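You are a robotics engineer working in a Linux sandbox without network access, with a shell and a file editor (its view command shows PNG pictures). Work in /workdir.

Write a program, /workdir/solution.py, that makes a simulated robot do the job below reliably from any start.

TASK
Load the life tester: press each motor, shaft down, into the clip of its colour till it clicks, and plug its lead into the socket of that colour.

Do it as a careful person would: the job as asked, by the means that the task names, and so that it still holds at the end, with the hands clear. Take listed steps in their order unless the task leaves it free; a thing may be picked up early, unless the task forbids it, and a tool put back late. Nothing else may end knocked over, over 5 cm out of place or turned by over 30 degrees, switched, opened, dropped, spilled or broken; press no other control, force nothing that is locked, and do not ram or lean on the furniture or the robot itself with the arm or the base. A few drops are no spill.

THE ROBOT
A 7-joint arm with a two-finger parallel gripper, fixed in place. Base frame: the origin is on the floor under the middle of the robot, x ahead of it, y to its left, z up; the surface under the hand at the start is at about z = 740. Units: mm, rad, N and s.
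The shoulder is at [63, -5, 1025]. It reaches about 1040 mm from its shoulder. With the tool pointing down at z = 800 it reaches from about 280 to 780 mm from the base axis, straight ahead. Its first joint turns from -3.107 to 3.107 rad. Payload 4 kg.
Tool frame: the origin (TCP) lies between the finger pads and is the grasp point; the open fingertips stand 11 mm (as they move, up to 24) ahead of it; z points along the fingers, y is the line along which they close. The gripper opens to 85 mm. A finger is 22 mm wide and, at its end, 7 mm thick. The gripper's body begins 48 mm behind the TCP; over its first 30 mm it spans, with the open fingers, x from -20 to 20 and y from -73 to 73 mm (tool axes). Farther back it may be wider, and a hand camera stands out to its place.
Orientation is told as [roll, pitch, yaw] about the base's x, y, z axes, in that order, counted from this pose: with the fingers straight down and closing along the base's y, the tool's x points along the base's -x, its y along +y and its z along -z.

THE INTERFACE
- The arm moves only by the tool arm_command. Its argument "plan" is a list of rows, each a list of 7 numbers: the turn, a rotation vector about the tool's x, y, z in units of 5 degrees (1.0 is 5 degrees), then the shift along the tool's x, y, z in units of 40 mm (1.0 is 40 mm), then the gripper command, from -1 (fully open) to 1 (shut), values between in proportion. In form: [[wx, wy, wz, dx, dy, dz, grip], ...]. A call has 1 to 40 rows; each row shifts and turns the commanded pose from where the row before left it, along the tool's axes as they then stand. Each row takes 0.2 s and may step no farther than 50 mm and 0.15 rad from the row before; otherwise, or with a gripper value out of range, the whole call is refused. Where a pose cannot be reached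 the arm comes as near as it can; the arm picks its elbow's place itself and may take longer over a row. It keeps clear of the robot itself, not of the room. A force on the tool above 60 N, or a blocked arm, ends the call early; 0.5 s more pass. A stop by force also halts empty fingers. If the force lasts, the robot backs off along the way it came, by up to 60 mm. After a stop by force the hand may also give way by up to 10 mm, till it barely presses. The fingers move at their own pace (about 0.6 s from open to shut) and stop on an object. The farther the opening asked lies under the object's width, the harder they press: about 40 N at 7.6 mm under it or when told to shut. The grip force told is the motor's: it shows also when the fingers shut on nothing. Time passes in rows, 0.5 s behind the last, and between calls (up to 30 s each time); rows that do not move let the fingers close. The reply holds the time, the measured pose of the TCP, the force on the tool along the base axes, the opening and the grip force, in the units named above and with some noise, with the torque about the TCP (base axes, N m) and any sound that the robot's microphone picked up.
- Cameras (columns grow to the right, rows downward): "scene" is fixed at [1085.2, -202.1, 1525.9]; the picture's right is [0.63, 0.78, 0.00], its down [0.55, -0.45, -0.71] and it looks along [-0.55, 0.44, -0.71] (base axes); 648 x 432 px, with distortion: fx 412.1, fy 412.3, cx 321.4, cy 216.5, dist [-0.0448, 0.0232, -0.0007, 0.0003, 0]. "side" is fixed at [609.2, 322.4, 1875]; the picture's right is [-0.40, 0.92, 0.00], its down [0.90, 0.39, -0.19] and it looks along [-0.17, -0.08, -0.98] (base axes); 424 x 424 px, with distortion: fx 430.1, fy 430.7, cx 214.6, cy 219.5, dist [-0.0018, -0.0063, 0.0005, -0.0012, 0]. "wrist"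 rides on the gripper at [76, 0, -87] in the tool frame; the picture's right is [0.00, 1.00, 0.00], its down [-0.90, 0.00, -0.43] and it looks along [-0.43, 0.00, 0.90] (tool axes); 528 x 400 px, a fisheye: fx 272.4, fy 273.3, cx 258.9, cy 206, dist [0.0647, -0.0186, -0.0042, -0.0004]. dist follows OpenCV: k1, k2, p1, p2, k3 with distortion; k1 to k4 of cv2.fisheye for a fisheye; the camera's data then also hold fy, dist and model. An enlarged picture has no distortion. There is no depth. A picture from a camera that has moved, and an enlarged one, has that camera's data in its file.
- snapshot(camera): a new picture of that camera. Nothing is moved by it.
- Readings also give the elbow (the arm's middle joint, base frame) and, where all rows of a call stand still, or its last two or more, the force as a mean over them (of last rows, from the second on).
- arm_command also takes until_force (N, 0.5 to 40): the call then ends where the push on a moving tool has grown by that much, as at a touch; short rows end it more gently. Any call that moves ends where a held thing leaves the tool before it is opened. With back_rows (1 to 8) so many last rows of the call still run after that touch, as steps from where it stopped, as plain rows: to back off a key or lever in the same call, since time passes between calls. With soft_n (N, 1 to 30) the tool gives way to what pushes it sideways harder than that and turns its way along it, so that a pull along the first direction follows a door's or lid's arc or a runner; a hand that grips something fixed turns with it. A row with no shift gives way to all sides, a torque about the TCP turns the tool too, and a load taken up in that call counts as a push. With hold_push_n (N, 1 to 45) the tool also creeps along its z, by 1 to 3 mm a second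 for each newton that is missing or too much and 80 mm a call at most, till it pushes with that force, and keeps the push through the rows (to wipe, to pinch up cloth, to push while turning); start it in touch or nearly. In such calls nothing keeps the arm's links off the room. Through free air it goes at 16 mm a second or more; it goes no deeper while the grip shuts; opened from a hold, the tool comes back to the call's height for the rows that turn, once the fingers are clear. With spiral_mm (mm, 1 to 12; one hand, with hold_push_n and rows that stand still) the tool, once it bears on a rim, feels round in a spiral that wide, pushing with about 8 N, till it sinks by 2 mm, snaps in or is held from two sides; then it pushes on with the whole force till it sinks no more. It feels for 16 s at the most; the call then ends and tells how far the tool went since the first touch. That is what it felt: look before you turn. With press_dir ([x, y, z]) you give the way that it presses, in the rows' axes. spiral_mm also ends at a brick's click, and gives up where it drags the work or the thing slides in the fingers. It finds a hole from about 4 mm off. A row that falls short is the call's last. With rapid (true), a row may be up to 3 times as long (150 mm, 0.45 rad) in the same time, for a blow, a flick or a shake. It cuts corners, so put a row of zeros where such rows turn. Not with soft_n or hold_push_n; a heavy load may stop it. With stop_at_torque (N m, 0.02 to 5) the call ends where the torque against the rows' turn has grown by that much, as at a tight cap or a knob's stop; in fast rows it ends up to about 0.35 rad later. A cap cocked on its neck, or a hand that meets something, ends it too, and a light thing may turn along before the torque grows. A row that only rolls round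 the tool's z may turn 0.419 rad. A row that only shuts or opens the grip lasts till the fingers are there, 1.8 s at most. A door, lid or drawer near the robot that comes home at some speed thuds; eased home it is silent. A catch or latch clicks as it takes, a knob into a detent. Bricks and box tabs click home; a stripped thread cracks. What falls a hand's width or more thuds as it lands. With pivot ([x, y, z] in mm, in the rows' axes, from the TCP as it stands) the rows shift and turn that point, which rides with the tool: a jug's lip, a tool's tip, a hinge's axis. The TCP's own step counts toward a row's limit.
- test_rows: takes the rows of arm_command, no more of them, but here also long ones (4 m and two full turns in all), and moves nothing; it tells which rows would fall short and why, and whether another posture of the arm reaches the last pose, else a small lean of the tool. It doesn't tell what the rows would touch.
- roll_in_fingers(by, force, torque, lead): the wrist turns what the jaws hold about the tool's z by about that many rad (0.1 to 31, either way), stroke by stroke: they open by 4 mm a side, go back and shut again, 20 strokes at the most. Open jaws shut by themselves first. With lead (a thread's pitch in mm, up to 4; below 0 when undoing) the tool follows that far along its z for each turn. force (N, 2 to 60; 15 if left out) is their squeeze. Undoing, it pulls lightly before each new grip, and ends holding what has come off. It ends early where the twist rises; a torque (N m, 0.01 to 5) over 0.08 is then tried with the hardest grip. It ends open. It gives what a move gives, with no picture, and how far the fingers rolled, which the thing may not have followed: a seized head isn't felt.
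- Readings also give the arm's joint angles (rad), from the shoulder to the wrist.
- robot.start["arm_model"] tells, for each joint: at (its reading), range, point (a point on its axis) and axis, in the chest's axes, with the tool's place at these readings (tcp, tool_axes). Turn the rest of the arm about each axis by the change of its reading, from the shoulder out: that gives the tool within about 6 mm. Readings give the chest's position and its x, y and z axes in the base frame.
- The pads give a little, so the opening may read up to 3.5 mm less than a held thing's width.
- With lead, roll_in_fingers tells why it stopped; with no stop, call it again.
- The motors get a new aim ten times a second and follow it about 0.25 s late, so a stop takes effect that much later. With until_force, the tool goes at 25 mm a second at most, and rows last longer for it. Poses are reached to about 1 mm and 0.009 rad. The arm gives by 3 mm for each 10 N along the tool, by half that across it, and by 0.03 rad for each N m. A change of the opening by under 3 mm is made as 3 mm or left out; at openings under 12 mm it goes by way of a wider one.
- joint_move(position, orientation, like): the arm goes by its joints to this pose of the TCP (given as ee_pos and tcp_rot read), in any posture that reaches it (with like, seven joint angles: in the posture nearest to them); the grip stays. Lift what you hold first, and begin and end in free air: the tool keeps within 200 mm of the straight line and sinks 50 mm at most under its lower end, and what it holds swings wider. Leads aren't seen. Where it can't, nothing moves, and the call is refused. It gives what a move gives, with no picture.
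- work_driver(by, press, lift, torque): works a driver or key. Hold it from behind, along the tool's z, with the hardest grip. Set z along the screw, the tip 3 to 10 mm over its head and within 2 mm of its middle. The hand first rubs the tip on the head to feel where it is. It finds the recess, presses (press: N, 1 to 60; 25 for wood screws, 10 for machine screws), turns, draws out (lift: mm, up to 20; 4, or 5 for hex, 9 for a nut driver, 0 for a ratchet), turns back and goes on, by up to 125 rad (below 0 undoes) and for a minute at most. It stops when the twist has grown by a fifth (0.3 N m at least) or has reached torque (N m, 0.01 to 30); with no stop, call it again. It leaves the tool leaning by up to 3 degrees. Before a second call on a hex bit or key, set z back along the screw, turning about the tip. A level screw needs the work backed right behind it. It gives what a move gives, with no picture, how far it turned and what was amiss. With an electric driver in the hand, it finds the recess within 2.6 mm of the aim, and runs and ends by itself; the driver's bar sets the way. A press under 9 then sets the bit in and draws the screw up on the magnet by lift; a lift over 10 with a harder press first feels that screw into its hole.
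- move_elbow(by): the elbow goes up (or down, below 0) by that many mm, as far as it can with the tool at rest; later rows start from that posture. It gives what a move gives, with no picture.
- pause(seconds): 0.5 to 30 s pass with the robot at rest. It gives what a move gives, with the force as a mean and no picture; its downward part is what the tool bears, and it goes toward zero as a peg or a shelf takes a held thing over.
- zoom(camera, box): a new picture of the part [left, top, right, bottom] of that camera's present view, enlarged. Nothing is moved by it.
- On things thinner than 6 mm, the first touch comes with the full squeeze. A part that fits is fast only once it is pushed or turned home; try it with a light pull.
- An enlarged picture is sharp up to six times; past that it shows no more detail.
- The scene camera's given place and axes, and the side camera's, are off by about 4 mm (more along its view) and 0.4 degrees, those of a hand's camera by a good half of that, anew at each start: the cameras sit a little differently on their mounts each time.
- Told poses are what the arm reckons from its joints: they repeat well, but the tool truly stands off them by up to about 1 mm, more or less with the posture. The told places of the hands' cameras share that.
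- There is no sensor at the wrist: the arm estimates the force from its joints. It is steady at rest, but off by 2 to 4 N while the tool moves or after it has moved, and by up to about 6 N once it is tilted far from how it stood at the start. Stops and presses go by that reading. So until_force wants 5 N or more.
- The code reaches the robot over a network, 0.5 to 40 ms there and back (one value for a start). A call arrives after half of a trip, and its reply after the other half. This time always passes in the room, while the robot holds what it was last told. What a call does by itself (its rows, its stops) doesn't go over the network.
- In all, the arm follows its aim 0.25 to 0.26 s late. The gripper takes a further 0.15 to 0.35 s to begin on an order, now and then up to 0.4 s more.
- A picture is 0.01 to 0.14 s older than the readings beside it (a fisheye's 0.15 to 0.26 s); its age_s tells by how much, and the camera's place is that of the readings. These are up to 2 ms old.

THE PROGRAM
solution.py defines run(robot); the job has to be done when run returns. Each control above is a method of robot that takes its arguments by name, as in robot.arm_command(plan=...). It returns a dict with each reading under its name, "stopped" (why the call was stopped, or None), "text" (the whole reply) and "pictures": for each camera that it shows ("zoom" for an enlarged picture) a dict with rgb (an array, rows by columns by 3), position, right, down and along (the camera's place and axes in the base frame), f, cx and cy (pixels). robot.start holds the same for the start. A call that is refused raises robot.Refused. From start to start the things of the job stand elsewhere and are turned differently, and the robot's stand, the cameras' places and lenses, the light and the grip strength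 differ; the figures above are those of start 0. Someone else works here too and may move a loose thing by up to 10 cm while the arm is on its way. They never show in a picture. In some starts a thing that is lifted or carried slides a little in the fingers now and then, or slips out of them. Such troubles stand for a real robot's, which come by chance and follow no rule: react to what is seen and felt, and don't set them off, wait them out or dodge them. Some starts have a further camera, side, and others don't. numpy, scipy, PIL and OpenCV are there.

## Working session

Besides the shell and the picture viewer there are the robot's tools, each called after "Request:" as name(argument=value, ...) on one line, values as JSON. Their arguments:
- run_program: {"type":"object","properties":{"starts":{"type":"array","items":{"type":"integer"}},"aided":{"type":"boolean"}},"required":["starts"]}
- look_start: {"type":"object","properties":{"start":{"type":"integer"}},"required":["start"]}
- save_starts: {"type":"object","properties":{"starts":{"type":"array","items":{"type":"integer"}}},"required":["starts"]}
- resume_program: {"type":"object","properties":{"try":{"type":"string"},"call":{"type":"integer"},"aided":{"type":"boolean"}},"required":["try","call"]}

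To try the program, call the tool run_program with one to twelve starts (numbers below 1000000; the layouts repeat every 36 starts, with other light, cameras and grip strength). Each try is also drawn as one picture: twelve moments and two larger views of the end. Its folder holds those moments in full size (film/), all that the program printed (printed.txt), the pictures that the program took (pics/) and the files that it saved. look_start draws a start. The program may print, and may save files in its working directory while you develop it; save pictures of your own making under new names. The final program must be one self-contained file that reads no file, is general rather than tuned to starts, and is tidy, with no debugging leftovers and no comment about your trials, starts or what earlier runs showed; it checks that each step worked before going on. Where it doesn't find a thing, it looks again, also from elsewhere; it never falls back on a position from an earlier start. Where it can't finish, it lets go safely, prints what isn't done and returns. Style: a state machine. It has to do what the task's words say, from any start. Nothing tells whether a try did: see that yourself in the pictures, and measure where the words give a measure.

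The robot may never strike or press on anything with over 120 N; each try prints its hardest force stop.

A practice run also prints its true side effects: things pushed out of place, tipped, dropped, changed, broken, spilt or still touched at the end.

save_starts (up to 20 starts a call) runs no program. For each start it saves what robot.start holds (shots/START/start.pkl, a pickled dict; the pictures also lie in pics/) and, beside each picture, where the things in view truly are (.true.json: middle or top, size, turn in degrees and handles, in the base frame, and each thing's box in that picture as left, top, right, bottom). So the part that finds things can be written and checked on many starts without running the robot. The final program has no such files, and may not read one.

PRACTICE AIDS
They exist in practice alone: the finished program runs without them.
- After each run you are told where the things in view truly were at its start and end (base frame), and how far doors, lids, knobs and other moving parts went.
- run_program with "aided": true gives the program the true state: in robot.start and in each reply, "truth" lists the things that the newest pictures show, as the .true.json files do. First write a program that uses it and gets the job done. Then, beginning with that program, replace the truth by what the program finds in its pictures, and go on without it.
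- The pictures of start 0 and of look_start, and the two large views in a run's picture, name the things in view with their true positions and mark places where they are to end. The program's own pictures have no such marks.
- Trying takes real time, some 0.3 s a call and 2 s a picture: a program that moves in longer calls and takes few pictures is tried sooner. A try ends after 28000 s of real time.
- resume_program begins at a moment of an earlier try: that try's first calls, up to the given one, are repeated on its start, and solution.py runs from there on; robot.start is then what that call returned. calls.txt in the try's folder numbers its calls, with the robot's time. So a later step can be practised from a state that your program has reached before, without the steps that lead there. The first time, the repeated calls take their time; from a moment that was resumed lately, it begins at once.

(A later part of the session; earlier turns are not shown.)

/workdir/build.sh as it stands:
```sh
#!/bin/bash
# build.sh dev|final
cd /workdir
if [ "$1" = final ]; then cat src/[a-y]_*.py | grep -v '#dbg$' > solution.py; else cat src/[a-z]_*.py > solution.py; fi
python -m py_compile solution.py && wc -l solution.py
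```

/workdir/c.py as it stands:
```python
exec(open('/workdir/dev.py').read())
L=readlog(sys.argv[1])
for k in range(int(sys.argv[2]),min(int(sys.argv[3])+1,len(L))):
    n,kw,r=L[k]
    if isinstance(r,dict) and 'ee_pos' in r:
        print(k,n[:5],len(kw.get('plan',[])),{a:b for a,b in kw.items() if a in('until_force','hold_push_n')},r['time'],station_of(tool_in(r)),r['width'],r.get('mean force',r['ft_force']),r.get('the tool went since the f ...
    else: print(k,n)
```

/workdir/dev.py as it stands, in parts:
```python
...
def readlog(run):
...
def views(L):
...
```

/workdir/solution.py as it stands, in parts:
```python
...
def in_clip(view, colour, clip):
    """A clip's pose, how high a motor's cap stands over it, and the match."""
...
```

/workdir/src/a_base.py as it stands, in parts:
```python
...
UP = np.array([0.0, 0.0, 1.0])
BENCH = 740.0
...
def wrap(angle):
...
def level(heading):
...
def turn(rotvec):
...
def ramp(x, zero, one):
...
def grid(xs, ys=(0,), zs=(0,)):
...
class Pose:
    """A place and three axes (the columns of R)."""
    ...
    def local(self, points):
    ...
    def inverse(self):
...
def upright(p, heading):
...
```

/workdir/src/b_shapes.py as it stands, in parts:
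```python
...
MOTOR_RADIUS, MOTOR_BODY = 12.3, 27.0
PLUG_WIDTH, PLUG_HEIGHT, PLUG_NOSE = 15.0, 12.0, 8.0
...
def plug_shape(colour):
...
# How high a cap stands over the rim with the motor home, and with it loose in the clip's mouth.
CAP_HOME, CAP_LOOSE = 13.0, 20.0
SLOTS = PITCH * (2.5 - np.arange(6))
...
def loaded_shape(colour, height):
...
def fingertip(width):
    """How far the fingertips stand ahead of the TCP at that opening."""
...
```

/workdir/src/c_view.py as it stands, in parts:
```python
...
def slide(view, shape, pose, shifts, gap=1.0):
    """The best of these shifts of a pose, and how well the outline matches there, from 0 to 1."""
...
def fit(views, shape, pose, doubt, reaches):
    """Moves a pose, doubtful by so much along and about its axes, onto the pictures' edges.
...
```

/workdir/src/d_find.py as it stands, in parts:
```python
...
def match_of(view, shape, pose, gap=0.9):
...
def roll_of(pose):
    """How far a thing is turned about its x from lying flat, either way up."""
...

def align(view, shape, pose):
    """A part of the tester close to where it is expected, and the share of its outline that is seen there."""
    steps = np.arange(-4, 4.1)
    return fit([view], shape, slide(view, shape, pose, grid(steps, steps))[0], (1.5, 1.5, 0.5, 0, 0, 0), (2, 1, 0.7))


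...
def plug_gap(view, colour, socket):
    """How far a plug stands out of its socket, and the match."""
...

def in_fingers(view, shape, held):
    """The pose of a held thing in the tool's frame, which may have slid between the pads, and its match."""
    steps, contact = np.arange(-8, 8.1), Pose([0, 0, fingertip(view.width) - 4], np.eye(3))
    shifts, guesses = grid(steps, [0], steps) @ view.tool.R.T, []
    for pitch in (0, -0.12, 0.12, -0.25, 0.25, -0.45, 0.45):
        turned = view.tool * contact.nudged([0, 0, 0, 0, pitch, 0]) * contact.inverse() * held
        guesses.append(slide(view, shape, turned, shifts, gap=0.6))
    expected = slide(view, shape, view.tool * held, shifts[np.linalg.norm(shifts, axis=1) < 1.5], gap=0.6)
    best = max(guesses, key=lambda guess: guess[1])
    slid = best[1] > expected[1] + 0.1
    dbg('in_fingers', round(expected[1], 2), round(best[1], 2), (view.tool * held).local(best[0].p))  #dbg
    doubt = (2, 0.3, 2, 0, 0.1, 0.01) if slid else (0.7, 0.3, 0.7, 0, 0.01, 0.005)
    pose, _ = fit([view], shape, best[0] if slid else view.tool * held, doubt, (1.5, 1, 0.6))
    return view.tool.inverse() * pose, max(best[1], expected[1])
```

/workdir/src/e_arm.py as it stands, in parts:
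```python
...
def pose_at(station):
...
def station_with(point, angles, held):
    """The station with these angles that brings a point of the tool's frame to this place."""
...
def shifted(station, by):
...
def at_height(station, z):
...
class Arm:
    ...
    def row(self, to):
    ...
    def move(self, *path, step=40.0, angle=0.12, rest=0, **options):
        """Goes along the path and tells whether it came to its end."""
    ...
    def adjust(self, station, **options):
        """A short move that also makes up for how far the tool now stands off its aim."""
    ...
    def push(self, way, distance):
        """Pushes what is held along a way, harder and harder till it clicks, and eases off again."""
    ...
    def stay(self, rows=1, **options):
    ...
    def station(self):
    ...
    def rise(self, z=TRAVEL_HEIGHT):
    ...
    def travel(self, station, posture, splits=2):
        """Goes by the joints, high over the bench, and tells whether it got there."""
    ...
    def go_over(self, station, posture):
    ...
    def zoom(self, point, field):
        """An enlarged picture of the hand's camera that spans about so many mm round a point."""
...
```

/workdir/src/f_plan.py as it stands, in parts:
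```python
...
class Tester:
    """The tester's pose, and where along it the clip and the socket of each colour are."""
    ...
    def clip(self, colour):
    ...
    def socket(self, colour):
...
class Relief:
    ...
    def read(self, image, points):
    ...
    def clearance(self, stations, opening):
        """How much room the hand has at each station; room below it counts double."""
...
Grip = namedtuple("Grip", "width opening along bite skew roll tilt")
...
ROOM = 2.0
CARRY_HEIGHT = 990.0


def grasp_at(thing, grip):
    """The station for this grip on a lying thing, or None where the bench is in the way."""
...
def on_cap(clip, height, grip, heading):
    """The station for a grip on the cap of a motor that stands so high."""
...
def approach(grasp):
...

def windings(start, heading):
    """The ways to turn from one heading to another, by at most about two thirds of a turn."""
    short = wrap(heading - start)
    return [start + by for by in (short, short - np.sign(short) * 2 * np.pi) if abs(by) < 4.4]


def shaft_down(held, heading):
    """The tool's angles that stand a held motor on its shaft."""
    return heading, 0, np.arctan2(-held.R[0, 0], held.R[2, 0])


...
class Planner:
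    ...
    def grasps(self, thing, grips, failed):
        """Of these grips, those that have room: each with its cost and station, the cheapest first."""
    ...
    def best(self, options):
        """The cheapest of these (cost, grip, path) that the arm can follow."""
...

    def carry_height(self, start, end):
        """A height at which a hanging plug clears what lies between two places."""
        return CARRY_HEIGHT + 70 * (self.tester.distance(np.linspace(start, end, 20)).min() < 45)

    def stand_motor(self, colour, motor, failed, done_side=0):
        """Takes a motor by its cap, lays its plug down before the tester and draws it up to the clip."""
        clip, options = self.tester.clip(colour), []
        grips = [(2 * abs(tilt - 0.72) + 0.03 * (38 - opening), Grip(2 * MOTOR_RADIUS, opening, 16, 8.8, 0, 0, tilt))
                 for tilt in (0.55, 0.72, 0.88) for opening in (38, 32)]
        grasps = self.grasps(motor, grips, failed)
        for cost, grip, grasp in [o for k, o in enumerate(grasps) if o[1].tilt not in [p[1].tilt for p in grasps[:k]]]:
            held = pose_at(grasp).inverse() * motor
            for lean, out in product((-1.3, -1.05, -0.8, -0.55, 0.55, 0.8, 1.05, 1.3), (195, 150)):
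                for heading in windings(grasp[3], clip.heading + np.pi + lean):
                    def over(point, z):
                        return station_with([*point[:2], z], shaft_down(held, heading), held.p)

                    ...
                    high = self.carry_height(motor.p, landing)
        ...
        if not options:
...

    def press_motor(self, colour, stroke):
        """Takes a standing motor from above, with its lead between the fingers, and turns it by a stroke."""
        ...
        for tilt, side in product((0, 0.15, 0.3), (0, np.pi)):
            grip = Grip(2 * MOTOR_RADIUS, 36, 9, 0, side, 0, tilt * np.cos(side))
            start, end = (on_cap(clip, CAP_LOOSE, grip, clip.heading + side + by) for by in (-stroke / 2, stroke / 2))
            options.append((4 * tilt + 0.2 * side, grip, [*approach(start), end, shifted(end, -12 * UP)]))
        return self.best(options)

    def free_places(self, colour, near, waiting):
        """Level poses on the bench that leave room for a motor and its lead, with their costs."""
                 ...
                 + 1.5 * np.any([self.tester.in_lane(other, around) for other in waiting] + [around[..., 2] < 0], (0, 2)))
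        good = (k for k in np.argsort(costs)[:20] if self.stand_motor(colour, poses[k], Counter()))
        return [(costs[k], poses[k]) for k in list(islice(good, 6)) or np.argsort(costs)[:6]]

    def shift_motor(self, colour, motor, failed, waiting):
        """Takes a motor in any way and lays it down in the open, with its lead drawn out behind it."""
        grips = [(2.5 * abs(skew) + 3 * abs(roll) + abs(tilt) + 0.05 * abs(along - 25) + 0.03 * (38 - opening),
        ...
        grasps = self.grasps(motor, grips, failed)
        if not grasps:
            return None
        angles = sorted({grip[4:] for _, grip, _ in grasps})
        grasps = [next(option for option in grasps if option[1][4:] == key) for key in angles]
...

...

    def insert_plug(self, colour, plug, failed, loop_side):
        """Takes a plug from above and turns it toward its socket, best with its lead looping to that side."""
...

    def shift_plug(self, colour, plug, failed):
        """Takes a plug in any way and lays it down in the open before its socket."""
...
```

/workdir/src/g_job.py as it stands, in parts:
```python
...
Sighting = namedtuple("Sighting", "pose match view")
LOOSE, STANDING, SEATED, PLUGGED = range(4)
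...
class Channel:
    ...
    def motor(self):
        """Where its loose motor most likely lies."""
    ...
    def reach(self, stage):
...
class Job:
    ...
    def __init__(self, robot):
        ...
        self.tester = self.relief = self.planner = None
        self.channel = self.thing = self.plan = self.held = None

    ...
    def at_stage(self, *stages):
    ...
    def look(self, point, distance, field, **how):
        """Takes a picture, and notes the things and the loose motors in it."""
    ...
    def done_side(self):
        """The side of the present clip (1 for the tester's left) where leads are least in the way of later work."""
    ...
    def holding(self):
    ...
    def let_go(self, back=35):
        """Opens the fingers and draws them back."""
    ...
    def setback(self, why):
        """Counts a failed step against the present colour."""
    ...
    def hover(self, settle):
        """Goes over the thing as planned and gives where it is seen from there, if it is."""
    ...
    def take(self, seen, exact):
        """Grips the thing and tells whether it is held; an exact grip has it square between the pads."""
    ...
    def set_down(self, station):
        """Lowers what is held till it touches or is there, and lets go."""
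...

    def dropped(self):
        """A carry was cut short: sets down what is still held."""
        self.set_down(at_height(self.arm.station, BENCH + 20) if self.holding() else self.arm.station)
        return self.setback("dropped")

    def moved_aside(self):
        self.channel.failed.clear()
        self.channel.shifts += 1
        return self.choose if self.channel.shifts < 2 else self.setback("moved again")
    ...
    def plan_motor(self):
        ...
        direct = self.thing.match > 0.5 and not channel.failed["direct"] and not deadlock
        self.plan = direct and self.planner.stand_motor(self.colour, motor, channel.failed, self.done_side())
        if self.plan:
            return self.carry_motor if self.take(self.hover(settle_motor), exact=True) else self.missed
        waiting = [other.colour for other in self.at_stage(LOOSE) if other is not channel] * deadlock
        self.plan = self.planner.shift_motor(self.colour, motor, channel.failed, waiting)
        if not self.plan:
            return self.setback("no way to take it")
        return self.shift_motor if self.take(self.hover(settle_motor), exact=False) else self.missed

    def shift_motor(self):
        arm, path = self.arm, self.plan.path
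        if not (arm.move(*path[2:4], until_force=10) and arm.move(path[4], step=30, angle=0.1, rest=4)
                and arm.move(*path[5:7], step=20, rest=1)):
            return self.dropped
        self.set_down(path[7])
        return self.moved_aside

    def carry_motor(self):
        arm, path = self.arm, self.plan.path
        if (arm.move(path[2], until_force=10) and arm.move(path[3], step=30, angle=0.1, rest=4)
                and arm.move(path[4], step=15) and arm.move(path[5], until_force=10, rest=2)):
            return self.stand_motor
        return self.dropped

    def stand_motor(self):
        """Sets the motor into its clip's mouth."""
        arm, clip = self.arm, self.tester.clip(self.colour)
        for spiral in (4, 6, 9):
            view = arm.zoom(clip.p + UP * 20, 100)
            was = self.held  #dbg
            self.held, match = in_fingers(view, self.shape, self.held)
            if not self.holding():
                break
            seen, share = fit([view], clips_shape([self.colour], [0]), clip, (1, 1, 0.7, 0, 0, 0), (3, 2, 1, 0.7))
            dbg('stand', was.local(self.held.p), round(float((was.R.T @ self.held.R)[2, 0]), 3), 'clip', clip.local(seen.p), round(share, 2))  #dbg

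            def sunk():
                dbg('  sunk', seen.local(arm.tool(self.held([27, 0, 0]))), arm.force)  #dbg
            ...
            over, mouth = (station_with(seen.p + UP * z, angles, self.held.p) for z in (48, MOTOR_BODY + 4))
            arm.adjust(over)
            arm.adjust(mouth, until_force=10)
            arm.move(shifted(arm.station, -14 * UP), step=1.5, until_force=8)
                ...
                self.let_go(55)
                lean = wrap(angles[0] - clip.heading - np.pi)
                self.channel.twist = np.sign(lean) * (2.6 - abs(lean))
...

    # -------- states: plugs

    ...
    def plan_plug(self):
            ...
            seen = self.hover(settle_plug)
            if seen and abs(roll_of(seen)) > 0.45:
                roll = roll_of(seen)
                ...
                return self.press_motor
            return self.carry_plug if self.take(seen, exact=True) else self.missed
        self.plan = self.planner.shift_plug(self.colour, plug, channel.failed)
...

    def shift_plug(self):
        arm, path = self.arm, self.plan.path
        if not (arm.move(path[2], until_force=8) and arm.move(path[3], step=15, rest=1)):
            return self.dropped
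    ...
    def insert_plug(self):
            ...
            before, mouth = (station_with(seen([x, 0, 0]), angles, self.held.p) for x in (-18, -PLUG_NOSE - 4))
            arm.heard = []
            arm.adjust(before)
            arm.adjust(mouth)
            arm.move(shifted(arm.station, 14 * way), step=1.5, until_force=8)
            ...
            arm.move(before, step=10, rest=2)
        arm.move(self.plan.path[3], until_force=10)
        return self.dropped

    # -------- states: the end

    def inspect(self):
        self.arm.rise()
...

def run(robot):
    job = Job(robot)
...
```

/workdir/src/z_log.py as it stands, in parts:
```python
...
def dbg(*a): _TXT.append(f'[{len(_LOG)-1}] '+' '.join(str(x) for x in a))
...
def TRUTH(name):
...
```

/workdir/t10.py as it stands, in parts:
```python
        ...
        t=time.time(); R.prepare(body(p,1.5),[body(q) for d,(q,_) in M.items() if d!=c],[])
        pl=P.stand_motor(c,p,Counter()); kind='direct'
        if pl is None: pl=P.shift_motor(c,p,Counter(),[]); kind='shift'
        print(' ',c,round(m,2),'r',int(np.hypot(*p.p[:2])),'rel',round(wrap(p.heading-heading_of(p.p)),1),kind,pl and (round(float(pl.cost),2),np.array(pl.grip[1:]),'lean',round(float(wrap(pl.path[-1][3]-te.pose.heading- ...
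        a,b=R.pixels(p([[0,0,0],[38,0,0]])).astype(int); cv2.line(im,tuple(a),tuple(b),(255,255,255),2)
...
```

View /workdir/tmp/a.png

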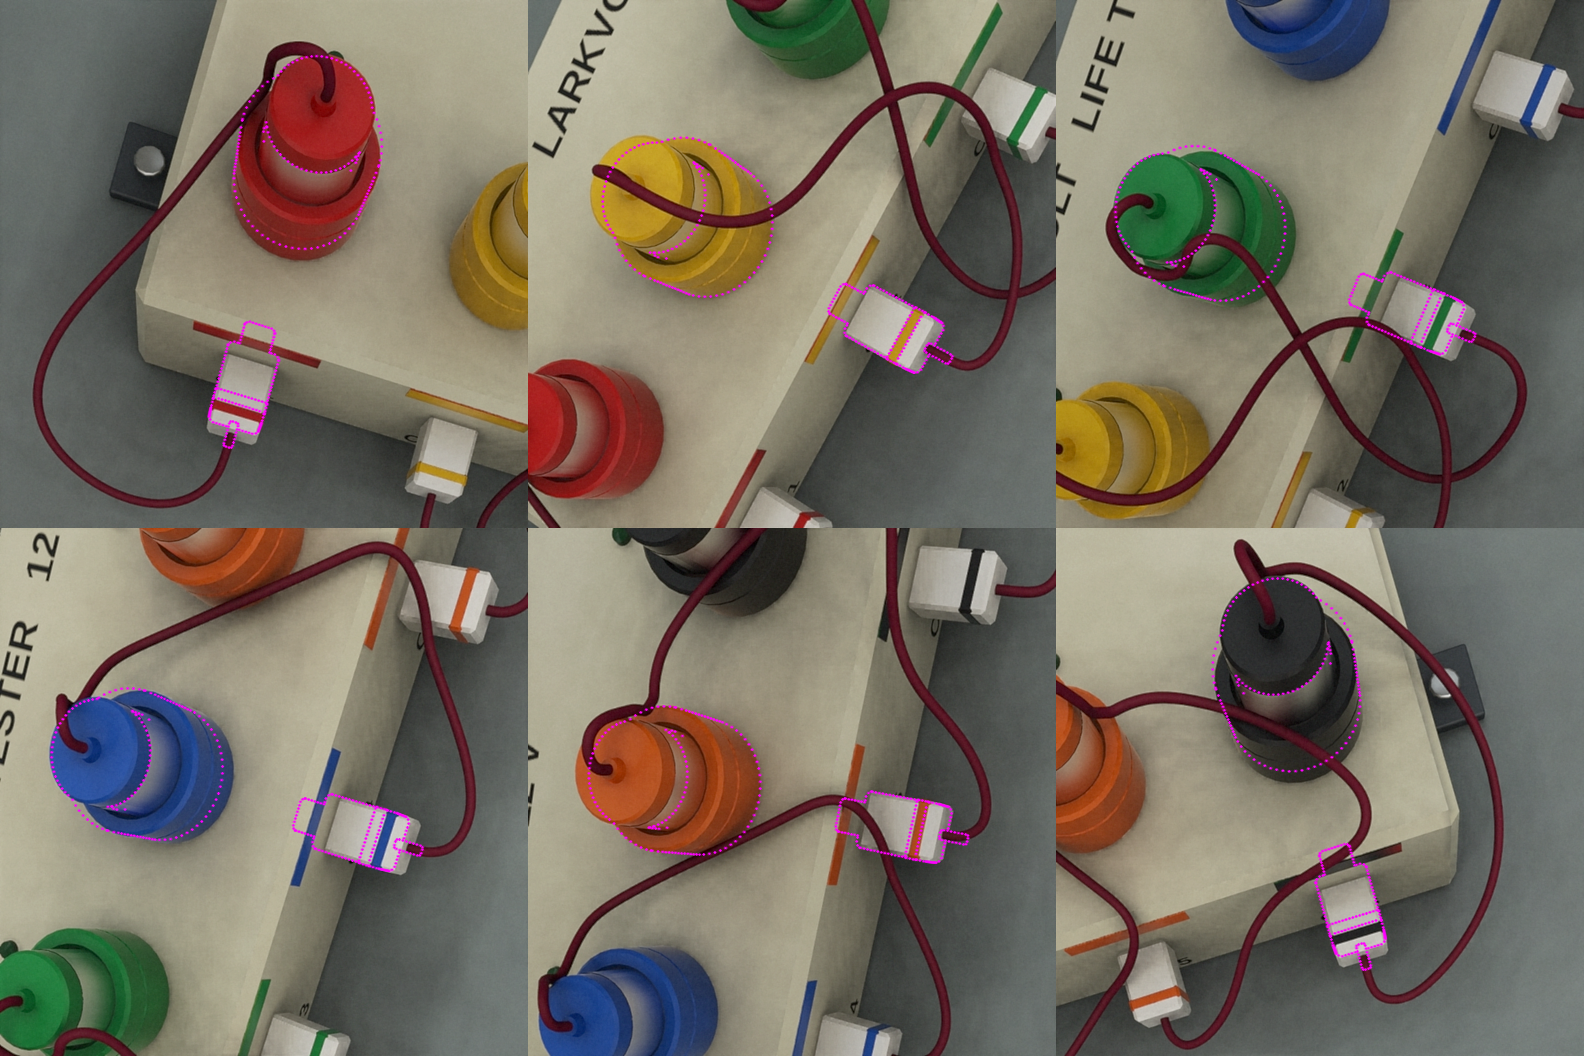

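```bash
cd /workdir
cat > t12.py <<'E'
exec(open('/workdir/dev.py').read())
L=readlog('019_start1'); V={v.k:v for v in views(L)}
order=['red','yellow','green','blue','orange','black']
T=Tester(upright([599.9,0.35,810.5],-0.0015),dict(zip(order,SLOTS)),dict(zip(order,SLOTS)))
ims=[]
for k,c in [*zip(range(566,582,3),order),*zip((50,124,221,279,387,524),order),(304,'blue'),(329,'blue'),(412,'orange'),(437,'orange')]:
    v=V[k]; clip=T.clip(c)
    res=[]; H=np.arange(16,23.1,0.5); t=time.time()
    for h in H:
        p,sh=align(v,loaded_shape(c,h),clip); res.append((sh+match_of(v,loaded_shape(c,h),p,0.4),h,p))
    s,h,p=max(res,key=lambda r:r[0])
    so=Pose(T.socket(c).p+p.p-clip.p,clip.R)
    print(k,c,h,np.array([r[0] for r in res[::2]]),clip.local(p.p),np.array(plug_gap(v,c,so)) if k>560 else '',round(time.time()-t,1))
E
python t12.py; python c.py 016_start0 111 122 | cut -c1-190
```

```text
566 red 18.0 [0.99 1.22 1.4  1.19 1.03 0.97 0.73 0.61] [-0.6  -1.3   0.24] [-0.    0.48] 0.5
569 yellow 18.5 [0.83 1.04 1.31 1.3  1.1  1.02 0.92 0.87] [-1.12 -0.44  0.19] [-0.25  0.33] 0.5
572 green 18.0 [0.98 1.13 1.3  1.19 0.86 0.73 0.73 0.8 ] [-0.72  0.03  0.23] [0.25 0.36] 0.5
575 blue 18.0 [1.13 1.27 1.51 1.39 1.03 0.94 0.81 0.62] [-0.52 -0.07  0.13] [-0.    0.36] 0.5
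578 orange 19.0 [0.79 0.92 1.15 1.2  0.97 0.83 0.73 0.77] [-0.74  0.13 -0.3 ] [0.25 0.32] 0.5
581 black 18.5 [0.97 1.1  1.32 1.24 0.91 0.73 0.57 0.53] [-0.6  -0.48 -0.11] [-0.    0.44] 0.5
50 red 18.0 [0.9  1.23 1.4  1.35 1.28 1.   0.96 0.87] [-0.49 -0.3   1.18]  0.3
124 yellow 19.5 [0.93 1.   1.3  1.31 1.31 1.1  0.95 0.91] [-0.13 -0.65  0.27]  0.3
221 green 19.5 [0.79 1.04 1.29 1.37 1.36 1.14 0.84 0.74] [-0.54 -0.71  0.58]  0.3
279 blue 18.5 [0.69 0.93 1.22 1.33 1.28 1.03 0.82 0.77] [-0.45 -0.14  1.3 ]  0.3
387 orange 19.5 [0.54 0.72 1.21 1.35 1.31 1.02 0.97 0.96] [-0.32  0.1   0.47]  0.3
524 black 19.5 [0.69 0.74 0.93 1.11 1.09 0.9  0.76 0.69] [-0.24 -0.11  0.28]  0.3
304 blue 18.5 [1.02 1.25 1.3  1.27 1.   0.86 0.71 0.6 ] [-0.47  0.    0.33]  0.3
329 blue 18.5 [1.03 1.24 1.35 1.29 1.03 0.85 0.69 0.59] [-0.46 -0.15  0.22]  0.3
412 orange 18.5 [0.92 1.35 1.42 1.35 1.24 1.14 1.12 0.98] [-0.25 -0.39  0.57]  0.3
437 orange 18.5 [1.04 1.48 1.59 1.51 1.32 1.17 1.07 0.94] [-0.25 -0.25  0.43]  0.3
111 arm_c 2 {} 284.1 [699.8  211.4  872.3    2.87   0.    -0.69] 24.7 [0.1, 1.1, 0.2]   
112 arm_c 2 {'until_force': 6} 285.6 [698.5  210.7  854.4    2.88   0.    -0.68] 24.7 [0.8, 1.0, -0.1]   
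113 arm_c 3 {'hold_push_n': 38} 297.3 [697.   210.4  835.1    2.88   0.    -0.83] 24.3 [-0.57, 0.85, 12.7] [-2.1, 0.9, -15.2]  stopped in row 3: it sank and bears again, or is h
114 arm_c 1 {} 298.5 [697.6  210.   834.2    2.88   0.    -0.83] 38.4 [-0.86, 1.62, 2.09]   
115 arm_c 2 {} 299.4 [672.4  217.7  858.1    2.88  -0.    -0.83] 38.4 [-0.3, 0.6, -0.5]   
116 arm_c 2 {'until_force': 10} 302.8 [672.8  217.2  929.6    2.88  -0.    -0.83] 38.4 [0.6, 0.7, -1.6]   
117 joint 0 {} 307.4 [709.8  210.5  930.3    0.79   0.     0.  ] 38.4 [1.4, 0.4, 0.2]   
118 arm_c 2 {} 308.5 [709.8  209.8  887.     0.79   0.    -0.  ] 13.3 [-0.9, 0.2, 0.6]   
119 arm_c 1 {'until_force': 8} 310.2 [709.8  210.   859.1    0.79   0.    -0.  ] 13.3 [0.1, 2.2, 2.1]   
120 arm_c 3 {'hold_push_n': 45} 311.3 [710.5  210.2  854.8    0.79   0.     0.01] 13.7 [-2.37, -0.45, 10.75]   
121 arm_c 2 {} 312.3 [711.9  210.8  854.7    0.78  -0.     0.01] 13.7 [-5.5, -0.9, 22.7]   
122 arm_c 3 {} 313.4 [709.9  210.4  889.2    0.79   0.     0.01] 13.3 [1.1, 1.5, -1.5]   
```

```bash
cd /workdir && python - <<'E'
def sub(f,a,b):
    s=open(f).read(); assert a in s,(f,a); open(f,'w').write(s.replace(a,b,1))
def between(f,a,b,new):
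    s=open(f).read(); i=s.index(a); j=s.index(b,i) if b else len(s); open(f,'w').write(s[:i]+new+s[j:])
sub('src/b_shapes.py','CAP_HOME, CAP_LOOSE = 13.0, 20.0','CAP_HOME, CAP_LOOSE = 18.5, 20.5')
f='src/d_find.py'
between(f,'def align(','def in_fingers(','''def in_clip(view, colour, clip, heights):
    """A loaded clip's pose, at which of these heights the cap stands over it, and the match."""
    steps, fits = np.arange(-4, 4.1), []
    for height in heights:
        shape = loaded_shape(colour, height)
        pose, share = fit([view], shape, slide(view, shape, clip, grid(steps, steps))[0], (1.5, 1.5, 0.5, 0, 0, 0), (2, 1, 0.7))
        fits.append((pose, height, (share + match_of(view, shape, pose, 0.4)) / 2))
    return max(fits, key=lambda one: one[2])


def in_socket(view, colour, socket):
    """How far a plug stands out of its socket, and the match."""
    plug, match = slide(view, plug_shape(colour), socket, grid(np.arange(-9, 2, 0.25), (-1, 0, 1)) @ socket.R.T, gap=0.5)
    return -socket.local(plug.p)[0], match


''')
f='src/f_plan.py'
sub(f,'CARRY_HEIGHT = 990.0\n','')
between(f,'def windings(','def shaft_down(','''def windings(start, heading):
    """The ways to turn from one heading to another, by at most about two thirds of a turn."""
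    short = wrap(heading - start)
    return [start + by for by in (short, short - np.sign(short) * 2 * np.pi) if abs(by) < 4.4]


''')
between(f,'    def carry_height(','    def press_motor(','''    def carry_height(self, place):
        """A height at which the hanging plug clears what may lie on the way from or to a place."""
        return BENCH + (350 if self.tester.pose.local(place)[0] > -120 else 290)

    def pick_up(self, grasps):
        """The best way to take a motor by one of these grasps and to lift it till its plug hangs free."""
        options = []
        for (cost, grip, grasp), lean in product(grasps, (1, 0)):
            inward = -0.2 * ramp(np.linalg.norm(grasp[:2]), 600, 950) * grasp[:3] * [1, 1, 0]
            free = at_height(shifted(grasp, inward), BENCH + 270) * [1, 1, 1, 1, lean, lean]
            path = [*approach(grasp), shifted(grasp, UP * 70), free, at_height(free, self.carry_height(grasp[:3]) + 10)]
            options.append((cost + 0.3 * (1 - lean), grip, path))
        return self.best(options)

    def to_clip(self, colour, grip, held, done_side):
        """Lays the plug flat before the tester, with the lead trailing, and swings the motor upright over its clip."""
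        clip, options = self.tester.clip(colour), []
        for lean in (-1.3, -1.05, -0.8, 0.8, 1.05, 1.3):
            laying, standing = (clip.heading, 0, 0), shaft_down(held, clip.heading + lean - np.sign(lean) * np.pi)
            stops = [(-200, self.carry_height(clip.p) - clip.p[2], laying), (-200, 155, laying), (-100, 75, laying),
                     (-30, 75, standing), (0, 52, standing), (0, CAP_LOOSE, standing)]
            path = [station_with(clip([x, 0.0006 * x * self.tester.clips[colour], z]), angles, held.p) for x, z, angles in stops]
            options.append((1.5 * abs(abs(lean) - 1.05) + (lean * done_side < 0), grip, path))
        rooms = self.relief.clearance([path[-1] for _, _, path in options], grip.opening)
        return self.best([option for option, room in zip(options, rooms) if room > ROOM + 1])

    def by_the_cap(self, motor, tilt, failed):
        grips = [(2 * abs(tilt - 0.72) + 0.03 * (38 - opening), Grip(2 * MOTOR_RADIUS, opening, 16, 8.8, 0, 0, tilt))
                 for opening in (38, 32)]
        return self.pick_up(self.grasps(motor, grips, failed))

    def stand_motor(self, colour, motor, failed, done_side):
        """The two legs that bring a motor to its clip."""
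        takes = filter(None, (self.by_the_cap(motor, tilt, failed) for tilt in (0.55, 0.72, 0.88)))
        legs = [(take, self.to_clip(colour, take.grip, pose_at(take.path[1]).inverse() * motor, done_side)) for take in takes]
        return min((pair for pair in legs if pair[1]), key=lambda pair: pair[0].cost + pair[1].cost, default=None)

''')
sub(f,'Grip(2 * MOTOR_RADIUS, 36, 9, 0, side, 0, tilt * np.cos(side))','Grip(2 * MOTOR_RADIUS, 36, 12, 0, side, 0, tilt * np.cos(side))')
sub(f,'''            options.append((4 * tilt + 0.2 * side, grip, [*approach(start), end, shifted(end, -12 * UP)]))''','''            options.append((4 * tilt + 0.2 * side, grip, [*approach(start), end]))''')
sub(f,'def free_places(self, colour, near, waiting):','def free_places(self, near, waiting):')
sub(f,'if self.stand_motor(colour, poses[k], Counter()))','if self.by_the_cap(poses[k], 0.72, Counter()))')
sub(f,'def shift_motor(self, colour, motor, failed, waiting):','def shift_motor(self, motor, failed, waiting):')
sub(f,'"""Takes a motor in any way and lays it down in the open, with its lead drawn out behind it."""','"""The two legs that take a motor in any way and lay it down in the open, with its lead drawn out behind it."""')
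between(f,'''        if not grasps:
            return None
        angles''','    def insert_plug(','''        take = self.pick_up([next(o for o in grasps if o[1][4:] == angles) for angles in {grip[4:] for _, grip, _ in grasps}])
        if not take:
            return None
        held, options = pose_at(take.path[1]).local(motor.p), []
        for (cost, place), lean in product(self.free_places(motor.p, waiting), (1, 0)):
            angles = np.array([place.heading + take.grip.skew, *take.path[1][4:]])
            stops = [(-130, self.carry_height(place.p) - BENCH, lean), (-130, 200, lean), (0, 24, 1), (0, MOTOR_RADIUS, 1)]
            path = [station_with(place([x, 0, z - MOTOR_RADIUS]), angles * [1, share, share], held) for x, z, share in stops]
            options.append((cost + 0.3 * (1 - lean), take.grip, path))
        put = self.best(options)
        return put and (take, put)

''')
sub(f,'    def shift_plug(','''    def push_plug(self, plug):
        """Takes a plug that sticks in its socket."""
        grips = [(abs(tilt), Grip(PLUG_WIDTH, 27, -6, 3.2, np.pi, 0, tilt)) for tilt in (0, -0.2, -0.4)]
        return self.best([(cost, grip, approach(grasp_at(plug, grip))) for cost, grip in grips])

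    def shift_plug(''')

f='src/g_job.py'
sub(f,'self.channel = self.thing = self.plan = self.held = None','self.channel = self.thing = self.plan = self.onward = self.held = None\n        self.retreat, self.inspections = [], 0')
between(f,'    def dropped(self):','    def moved_aside(','''    def dropped(self):
        """A carry was cut short: takes what is still held back to a free place and sets it down."""
        if self.holding():
            self.arm.move(*self.retreat[:-1], step=20, until_force=15)
        self.set_down(self.retreat[-1] if self.holding() else self.arm.station)
        return self.setback("dropped")

''')
between(f,'        self.plan = direct and','    def stand_motor(','''        waiting = [other.colour for other in self.at_stage(LOOSE) if other is not channel] * deadlock
        direct = direct and self.planner.stand_motor(self.colour, motor, channel.failed, self.done_side())
        legs = direct or self.planner.shift_motor(motor, channel.failed, waiting)
        if not legs:
            return self.setback("no way to take it")
        self.plan, self.onward = legs
        if not self.take(self.hover(settle_motor), exact=bool(direct)):
            return self.missed
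        return (self.carry_motor if direct else self.shift_motor) if self.lift() else self.dropped

    def lift(self):
        """Lifts the motor and brings it to where the second leg begins."""
        arm, path = self.arm, self.plan.path
        self.retreat = [path[2], path[1]]
        return (arm.move(*path[2:4], until_force=10) and arm.move(path[4])
                and arm.travel(self.onward.path[0], self.onward.posture) and arm.stay(5) and self.holding())

    def shift_motor(self):
        path = self.onward.path
        self.retreat = path[2:]
        if not self.arm.move(*path[1:3], step=20, rest=1):
            return self.dropped
        self.set_down(path[3])
        return self.moved_aside

    def carry_motor(self):
        arm, path = self.arm, self.onward.path
        self.retreat = [path[2], at_height(path[2], BENCH + 20)]
        if not arm.move(*path[1:3], step=15):
            return self.dropped
        self.retreat.insert(0, path[3])
        return self.stand_motor if arm.move(path[3]) and arm.move(path[4], until_force=10, rest=2) else self.dropped

''')
sub(f,'''            arm.adjust(over)
            arm.adjust(mouth, until_force=10)''','''            arm.heard = []
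            arm.adjust(over)
            arm.adjust(mouth, until_force=10)''')
between(f,'                lean = wrap(angles[0]','    # -------- states: plugs','''                self.channel.twist = wrap(clip.heading - angles[0])
                self.channel.reach(SEATED if arm.clicked else STANDING)
                return self.press_motor
            arm.move(over, until_force=15, rest=2)
        return self.dropped

    def press_motor(self):
        """Turns the motor so that its lead lets the plug lie flat, then presses it home with the fingertips."""
        arm, channel, clip = self.arm, self.channel, self.tester.clip(self.colour)
        strokes = int(np.ceil(abs(channel.twist) / 1.15))
        self.plan = plan = self.planner.press_motor(self.colour, channel.twist / max(strokes, 1))
        if not (plan and arm.go_over(plan.path[0], plan.posture)):
            return self.setback("can't reach the clip")
        arm.opening = plan.grip.opening
        arm.move(shifted(plan.path[1], UP * 38), rest=2)
        clip, height, match = in_clip(arm.zoom(clip.p + UP * 10, 85), self.colour, clip, (CAP_HOME, CAP_LOOSE, MOTOR_BODY))
        dbg('in clip', self.tester.clip(self.colour).local(clip.p), height, round(match, 2), 'twist', round(channel.twist, 2), plan.grip[4:])  #dbg
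        start, end = (on_cap(clip, height, plan.grip, station[3]) for station in plan.path[1:3])
        arm.heard = ["click"] * (channel.stage == SEATED)
        arm.adjust(shifted(start, UP * 28))
        arm.adjust(start, until_force=8)
        for left in reversed(range(max(strokes, 1))):
            arm.grip(0)
            dbg('width', arm.width, arm.force)  #dbg
            if not self.holding():
                self.let_go()
                channel.reach(LOOSE)
                return self.setback("no motor in the clip")
            arm.adjust(end, stop_at_torque=0.8)
            arm.grip(plan.grip.opening)
            arm.adjust(start if left else shifted(end, UP * (plan.grip.along + 4)))
        channel.twist = 0.0
        if not arm.clicked:
            arm.grip(12.5)
            arm.push(-UP, 4 + height - CAP_HOME)
        dbg('pressed', round(arm.tool.p[2] - fingertip(12.5) - clip.p[2], 1), arm.heard)  #dbg
        arm.move(shifted(arm.station, UP * 5))
        self.let_go(40)
        dbg('truth', TRUTH(self.colour + ' test'))  #dbg
        channel.stage = STANDING
        channel.failed["click"] += 1
        if arm.clicked or (channel.failed["click"] > 1 and self.stage_seen()[0] >= SEATED):
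            channel.reach(SEATED)
            return self.find_plug
        return self.setback("no click")

''')
between(f,'            if seen and abs(roll_of(seen)) > 0.45:','            return self.carry_plug if','''            if seen and abs(roll_of(seen)) > 0.5:
                self.thing = Sighting(seen, 0, None)
                return self.right_plug
''')
sub(f,'''    def shift_plug(self):
        arm, path = self.arm, self.plan.path
''','''    def right_plug(self):
        """Lifts a plug that lies on its edge and lets its lead turn it; where that fails, turns the motor."""
        self.channel.failed["edge"] += 1
        if self.channel.failed["edge"] > 1:
            self.channel.twist = 3.4
            return self.press_motor
        if self.take(self.thing.pose, exact=False):
            self.arm.move(shifted(self.arm.station, UP * 25), until_force=8)
        self.let_go()
        return self.setback("plug on edge")

    def shift_plug(self):
        arm, path = self.arm, self.plan.path
        self.retreat = [path[2], path[1]]
''')
sub(f,'''        arm, path = self.arm, self.plan.path
        if arm.move(path[2], until_force=8) and arm.move(path[3], step=15, rest=1)''','''        arm, path = self.arm, self.plan.path
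        self.retreat = [path[3], path[2], path[1]]
        if arm.move(path[2], until_force=8) and arm.move(path[3], step=15, rest=1)''')
sub(f,'''        arm.move(self.plan.path[3], until_force=10)
        return self.dropped
''','''        return self.dropped

    def push_plug(self):
        """Pushes a plug home that sticks in its socket."""
        arm, plug = self.arm, self.thing.pose
        self.plan = self.planner.push_plug(plug)
        if self.plan and arm.go_over(self.plan.path[0], self.plan.posture):
            arm.opening, arm.heard = self.plan.grip.opening, []
            arm.move(shifted(self.plan.path[1], UP * 42), rest=1)
            if self.take(plug, exact=True):
                arm.push(plug.R[:, 0], 6)
            self.let_go()
        return self.inspect
''')
between(f,'    def inspect(self):','def run(','''    def stage_seen(self):
        """How far the present channel is by the look of it, and how far its plug stands out of the socket."""
        clip, socket = self.tester.clip(self.colour), self.tester.socket(self.colour)
        view = self.arm.look(socket([10, 0, 25]), 250, 130, side=self.channel.side, lean=0.6 * clip.R[:, 0])
        seen, height, match = in_clip(view, self.colour, clip, np.arange(17.5, 23, 0.5))
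        gap, plug_match = in_socket(view, self.colour, Pose(socket.p + seen.p - clip.p, socket.R))
        dbg('seen', self.colour, height, round(match, 2), round(gap, 1), round(plug_match, 2))  #dbg
        if match < 0.4:
            return LOOSE, None
        return STANDING if height > 19.6 else SEATED if plug_match < 0.2 else PLUGGED, gap

    def inspect(self):
        for self.channel in self.at_stage(SEATED, PLUGGED):
            self.stage_seen()
        self.arm.rise()
        return None


''')
sub('t10.py',"pl=P.stand_motor(c,p,Counter()); kind='direct'","pl=P.stand_motor(c,p,Counter(),1); kind='direct'")
sub('t10.py','P.shift_motor(c,p,Counter(),[])','P.shift_motor(p,Counter(),[])')
between('t10.py',"        print(' ',c","        a,b=","        print(' ',c,'r',int(np.hypot(*p.p[:2])),kind,pl and (round(float(pl[0].cost),1),round(float(pl[1].cost),1),np.array(pl[0].grip[1:]),round(float(wrap(pl[1].path[-1][3]-te.pose.heading-np.pi)),2)),'press',[getattr(P.press_motor(c,s),'grip',[None]*7)[4:] for s in (1.05,-1.05)],round(time.time()-t,1)); pl=pl and pl[1]\n")
E
./build.sh dev; python t10.py 015_start1 015_start6 015_start0 015_start9 015_start10| cut -c1-150
```

```text
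1655 solution.py
015_start1 3.9
  red r 474 direct (1.2, 0.0, array([38.  , 16.  ,  8.8 ,  0.  ,  0.  ,  0.72]), 1.05) press [(0, 0, np.float64(0.0)), (0, 0, np.float64(0.0))] 0.2
  orange r 583 direct (1.2, 0.0, array([38.  , 16.  ,  8.8 ,  0.  ,  0.  ,  0.55]), 1.05) press [(0, 0, np.float64(0.0)), (0, 0, np.float64(0.0))] 0.2
  black r 534 shift (3.2, 0.3, array([39. , 19. ,  6. , -0.5,  0. ,  0.4]), 0.79) press [(0, 0, np.float64(0.0)), (0, 0, np.float64(0.0))] 0.4
  yellow r 776 shift (1.1, 0.6, array([38.  , 33.  ,  6.  ,  0.  , -0.25,  0.  ]), 1.31) press [(0, 0, np.float64(0.0)), (0, 0, np.float64(0.0))] 0.3
  green r 521 direct (0.9, 0.0, array([32.  , 16.  ,  8.8 ,  0.  ,  0.  ,  0.72]), 1.05) press [(0, 0, np.float64(0.0)), (0, 0, np.float64(0.0))] 0.2
  blue r 566 direct (1.6, 0.0, array([38.  , 16.  ,  8.8 ,  0.  ,  0.  ,  0.72]), 1.05) press [(0, 0, np.float64(0.0)), (0, 0, np.float64(0.0))] 0.1
015_start6 3.2
  red r 493 direct (1.4, 0.0, array([32.  , 16.  ,  8.8 ,  0.  ,  0.  ,  0.55]), 1.05) press [(0, 0, np.float64(0.0)), (0, 0, np.float64(0.0))] 0.1
  green r 436 shift (0.2, 0.1, array([32, 25,  6,  0,  0,  0]), -1.85) press [(0, 0, np.float64(0.0)), (0, 0, np.float64(0.0))] 0.4
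  orange r 636 direct (0.5, 1.0, array([38.  , 16.  ,  8.8 ,  0.  ,  0.  ,  0.72]), -1.05) press [(0, 0, np.float64(0.0)), (0, 0, np.float64(0.0))] 0.
  yellow r 593 direct (0.4, 0.0, array([38.  , 16.  ,  8.8 ,  0.  ,  0.  ,  0.72]), 1.05) press [(0, 0, np.float64(0.0)), (0, 0, np.float64(0.0))] 0.2
  blue r 952 direct (1.8, 0.5, array([32.  , 16.  ,  8.8 ,  0.  ,  0.  ,  0.88]), 0.8) press [(0, 0, np.float64(0.0)), (0, 0, np.float64(0.0))] 0.1
  black r 764 shift (0.8, 0.6, array([38.  , 25.  ,  6.  ,  3.14,  0.  ,  0.75]), -2.19) press [(0, 0, np.float64(0.15)), (0, 0, np.float64(0.15))] 0.
015_start0 3.8
  red r 832 shift (1.1, 0.9, array([38. , 25. ,  6. ,  0. ,  0. , -0.4]), -1.44) press [(0, 0, np.float64(0.0)), (0, 0, np.float64(0.0))] 0.4
  black r 710 direct (1.6, 1.0, array([32.  , 16.  ,  8.8 ,  0.  ,  0.  ,  0.55]), -1.05) press [(0, 0, np.float64(0.0)), (0, 0, np.float64(0.0))] 0.1
  orange r 552 direct (0.7, 0.4, array([38.  , 16.  ,  8.8 ,  0.  ,  0.  ,  0.88]), 0.8) press [(0, 0, np.float64(0.0)), (0, 0, np.float64(0.0))] 0.2
  yellow r 702 shift (0.0, 0.2, array([38, 25,  6,  0,  0,  0]), 1.01) press [(0, 0, np.float64(0.0)), (0, 0, np.float64(0.0))] 0.4
  green r 521 direct (1.2, 0.0, array([38.  , 16.  ,  8.8 ,  0.  ,  0.  ,  0.72]), 1.05) press [(0, 0, np.float64(0.0)), (0, 0, np.float64(0.0))] 0.2
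  blue r 782 shift (1.0, 0.5, array([38. , 25. ,  6. ,  0. ,  0. , -0.4]), 1.01) press [(0, 0, np.float64(0.0)), (0, 0, np.float64(0.0))] 0.4
015_start9 3.4
  red r 850 shift (1.1, 0.7, array([38.  , 25.  ,  6.  ,  0.  , -0.25,  0.4 ]), -1.21) press [(0, 0, np.float64(0.0)), (0, 0, np.float64(0.0))] 0.4
  orange r 883 direct (0.0, 0.0, array([38.  , 16.  ,  8.8 ,  0.  ,  0.  ,  0.72]), 1.05) press [(0, 0, np.float64(0.0)), (0, 0, np.float64(0.0))] 0.2
  blue r 504 direct (2.1, 0.0, array([38.  , 16.  ,  8.8 ,  0.  ,  0.  ,  0.55]), 1.05) press [(0, 0, np.float64(0.0)), (0, 0, np.float64(0.0))] 0.1
  yellow r 650 shift (3.3, 0.3, array([45. , 33. ,  6. , -0.5,  0. ,  0. ]), 0.93) press [(0, 0, np.float64(0.0)), (0, 0, np.float64(0.0))] 0.4
  black r 697 shift (2.7, 0.3, array([38.  , 25.  ,  6.  ,  0.  , -0.25, -0.75]), -2.14) press [(0, 0, np.float64(0.0)), (0, 0, np.float64(0.0))] 0.4
  green r 587 direct (0.4, 0.0, array([38.  , 16.  ,  8.8 ,  0.  ,  0.  ,  0.72]), 1.05) press [(0, 0, np.float64(0.0)), (0, 0, np.float64(0.0))] 0.1
015_start10 3.3
  red r 634 shift (2.8, 0.1, array([39.  , 19.  ,  6.  ,  2.64,  0.  , -0.4 ]), 1.36) press [(0, 0, np.float64(0.0)), (0, 0, np.float64(0.0))] 0.4
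  orange r 469 direct (0.1, 1.0, array([38.  , 16.  ,  8.8 ,  0.  ,  0.  ,  0.72]), -1.05) press [(0, 0, np.float64(0.15)), (0, 0, np.float64(0.15))] 
  yellow r 701 direct (1.6, 0.1, array([32.  , 16.  ,  8.8 ,  0.  ,  0.  ,  0.72]), 1.05) press [(0, 0, np.float64(0.0)), (0, 0, np.float64(0.0))] 0.2
  black r 730 shift (0.4, 0.2, array([38. , 25. ,  6. ,  0. ,  0. , -0.4]), 1.1) press [(0, 0, np.float64(0.15)), (0, 0, np.float64(0.3))] 0.4
  green r 539 direct (1.0, 1.0, array([38.  , 16.  ,  8.8 ,  0.  ,  0.  ,  0.55]), -1.05) press [(0, 0, np.float64(0.0)), (0, 0, np.float64(0.0))] 0.1
  blue r 813 shift (0.8, 0.5, array([38.  , 25.  ,  6.  ,  3.14,  0.  ,  0.4 ]), -2.04) press [(0, 0, np.float64(0.0)), (0, 0, np.float64(0.0))] 0.4
```

```bash
cd /workdir && python - <<'E'
def sub(f,a,b):
    s=open(f).read(); assert a in s,(f,a); open(f,'w').write(s.replace(a,b,1))
f='src/g_job.py'
sub(f,'''            arm.adjust(start if left else shifted(end, UP * (plan.grip.along + 4)))
''','''            arm.adjust(start if left else above)
''')
sub(f,'''        arm.heard = ["click"] * (channel.stage == SEATED)
''','''        above = shifted(end, UP * (plan.grip.along + 5) + 7 * np.sign(plan.grip.tilt) * level(end[3]))
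        arm.heard = ["click"] * (channel.stage == SEATED)
''')
sub(f,'arm.push(-UP, 4 + height - CAP_HOME)','arm.push(-UP, 5 + height - CAP_HOME)')
E
./build.sh dev; cat > lg.sh <<'E'
#!/bin/bash
# lg.sh RUN [regex]
grep -v '^\[.*\] >' /workdir/runs/$1*/log.txt | grep -E "${2:-.}" | sed 's/; the commanded pose now lies on the row.*//; s/stopped in row/stop/; s/the force on the tool changed by as much as was asked/F/; s/array//g; s/  */ /g; s/\[ /[/g' | cut -c1-${3:-130}
E
chmod +x lg.sh
```

```text
1656 solution.py
```

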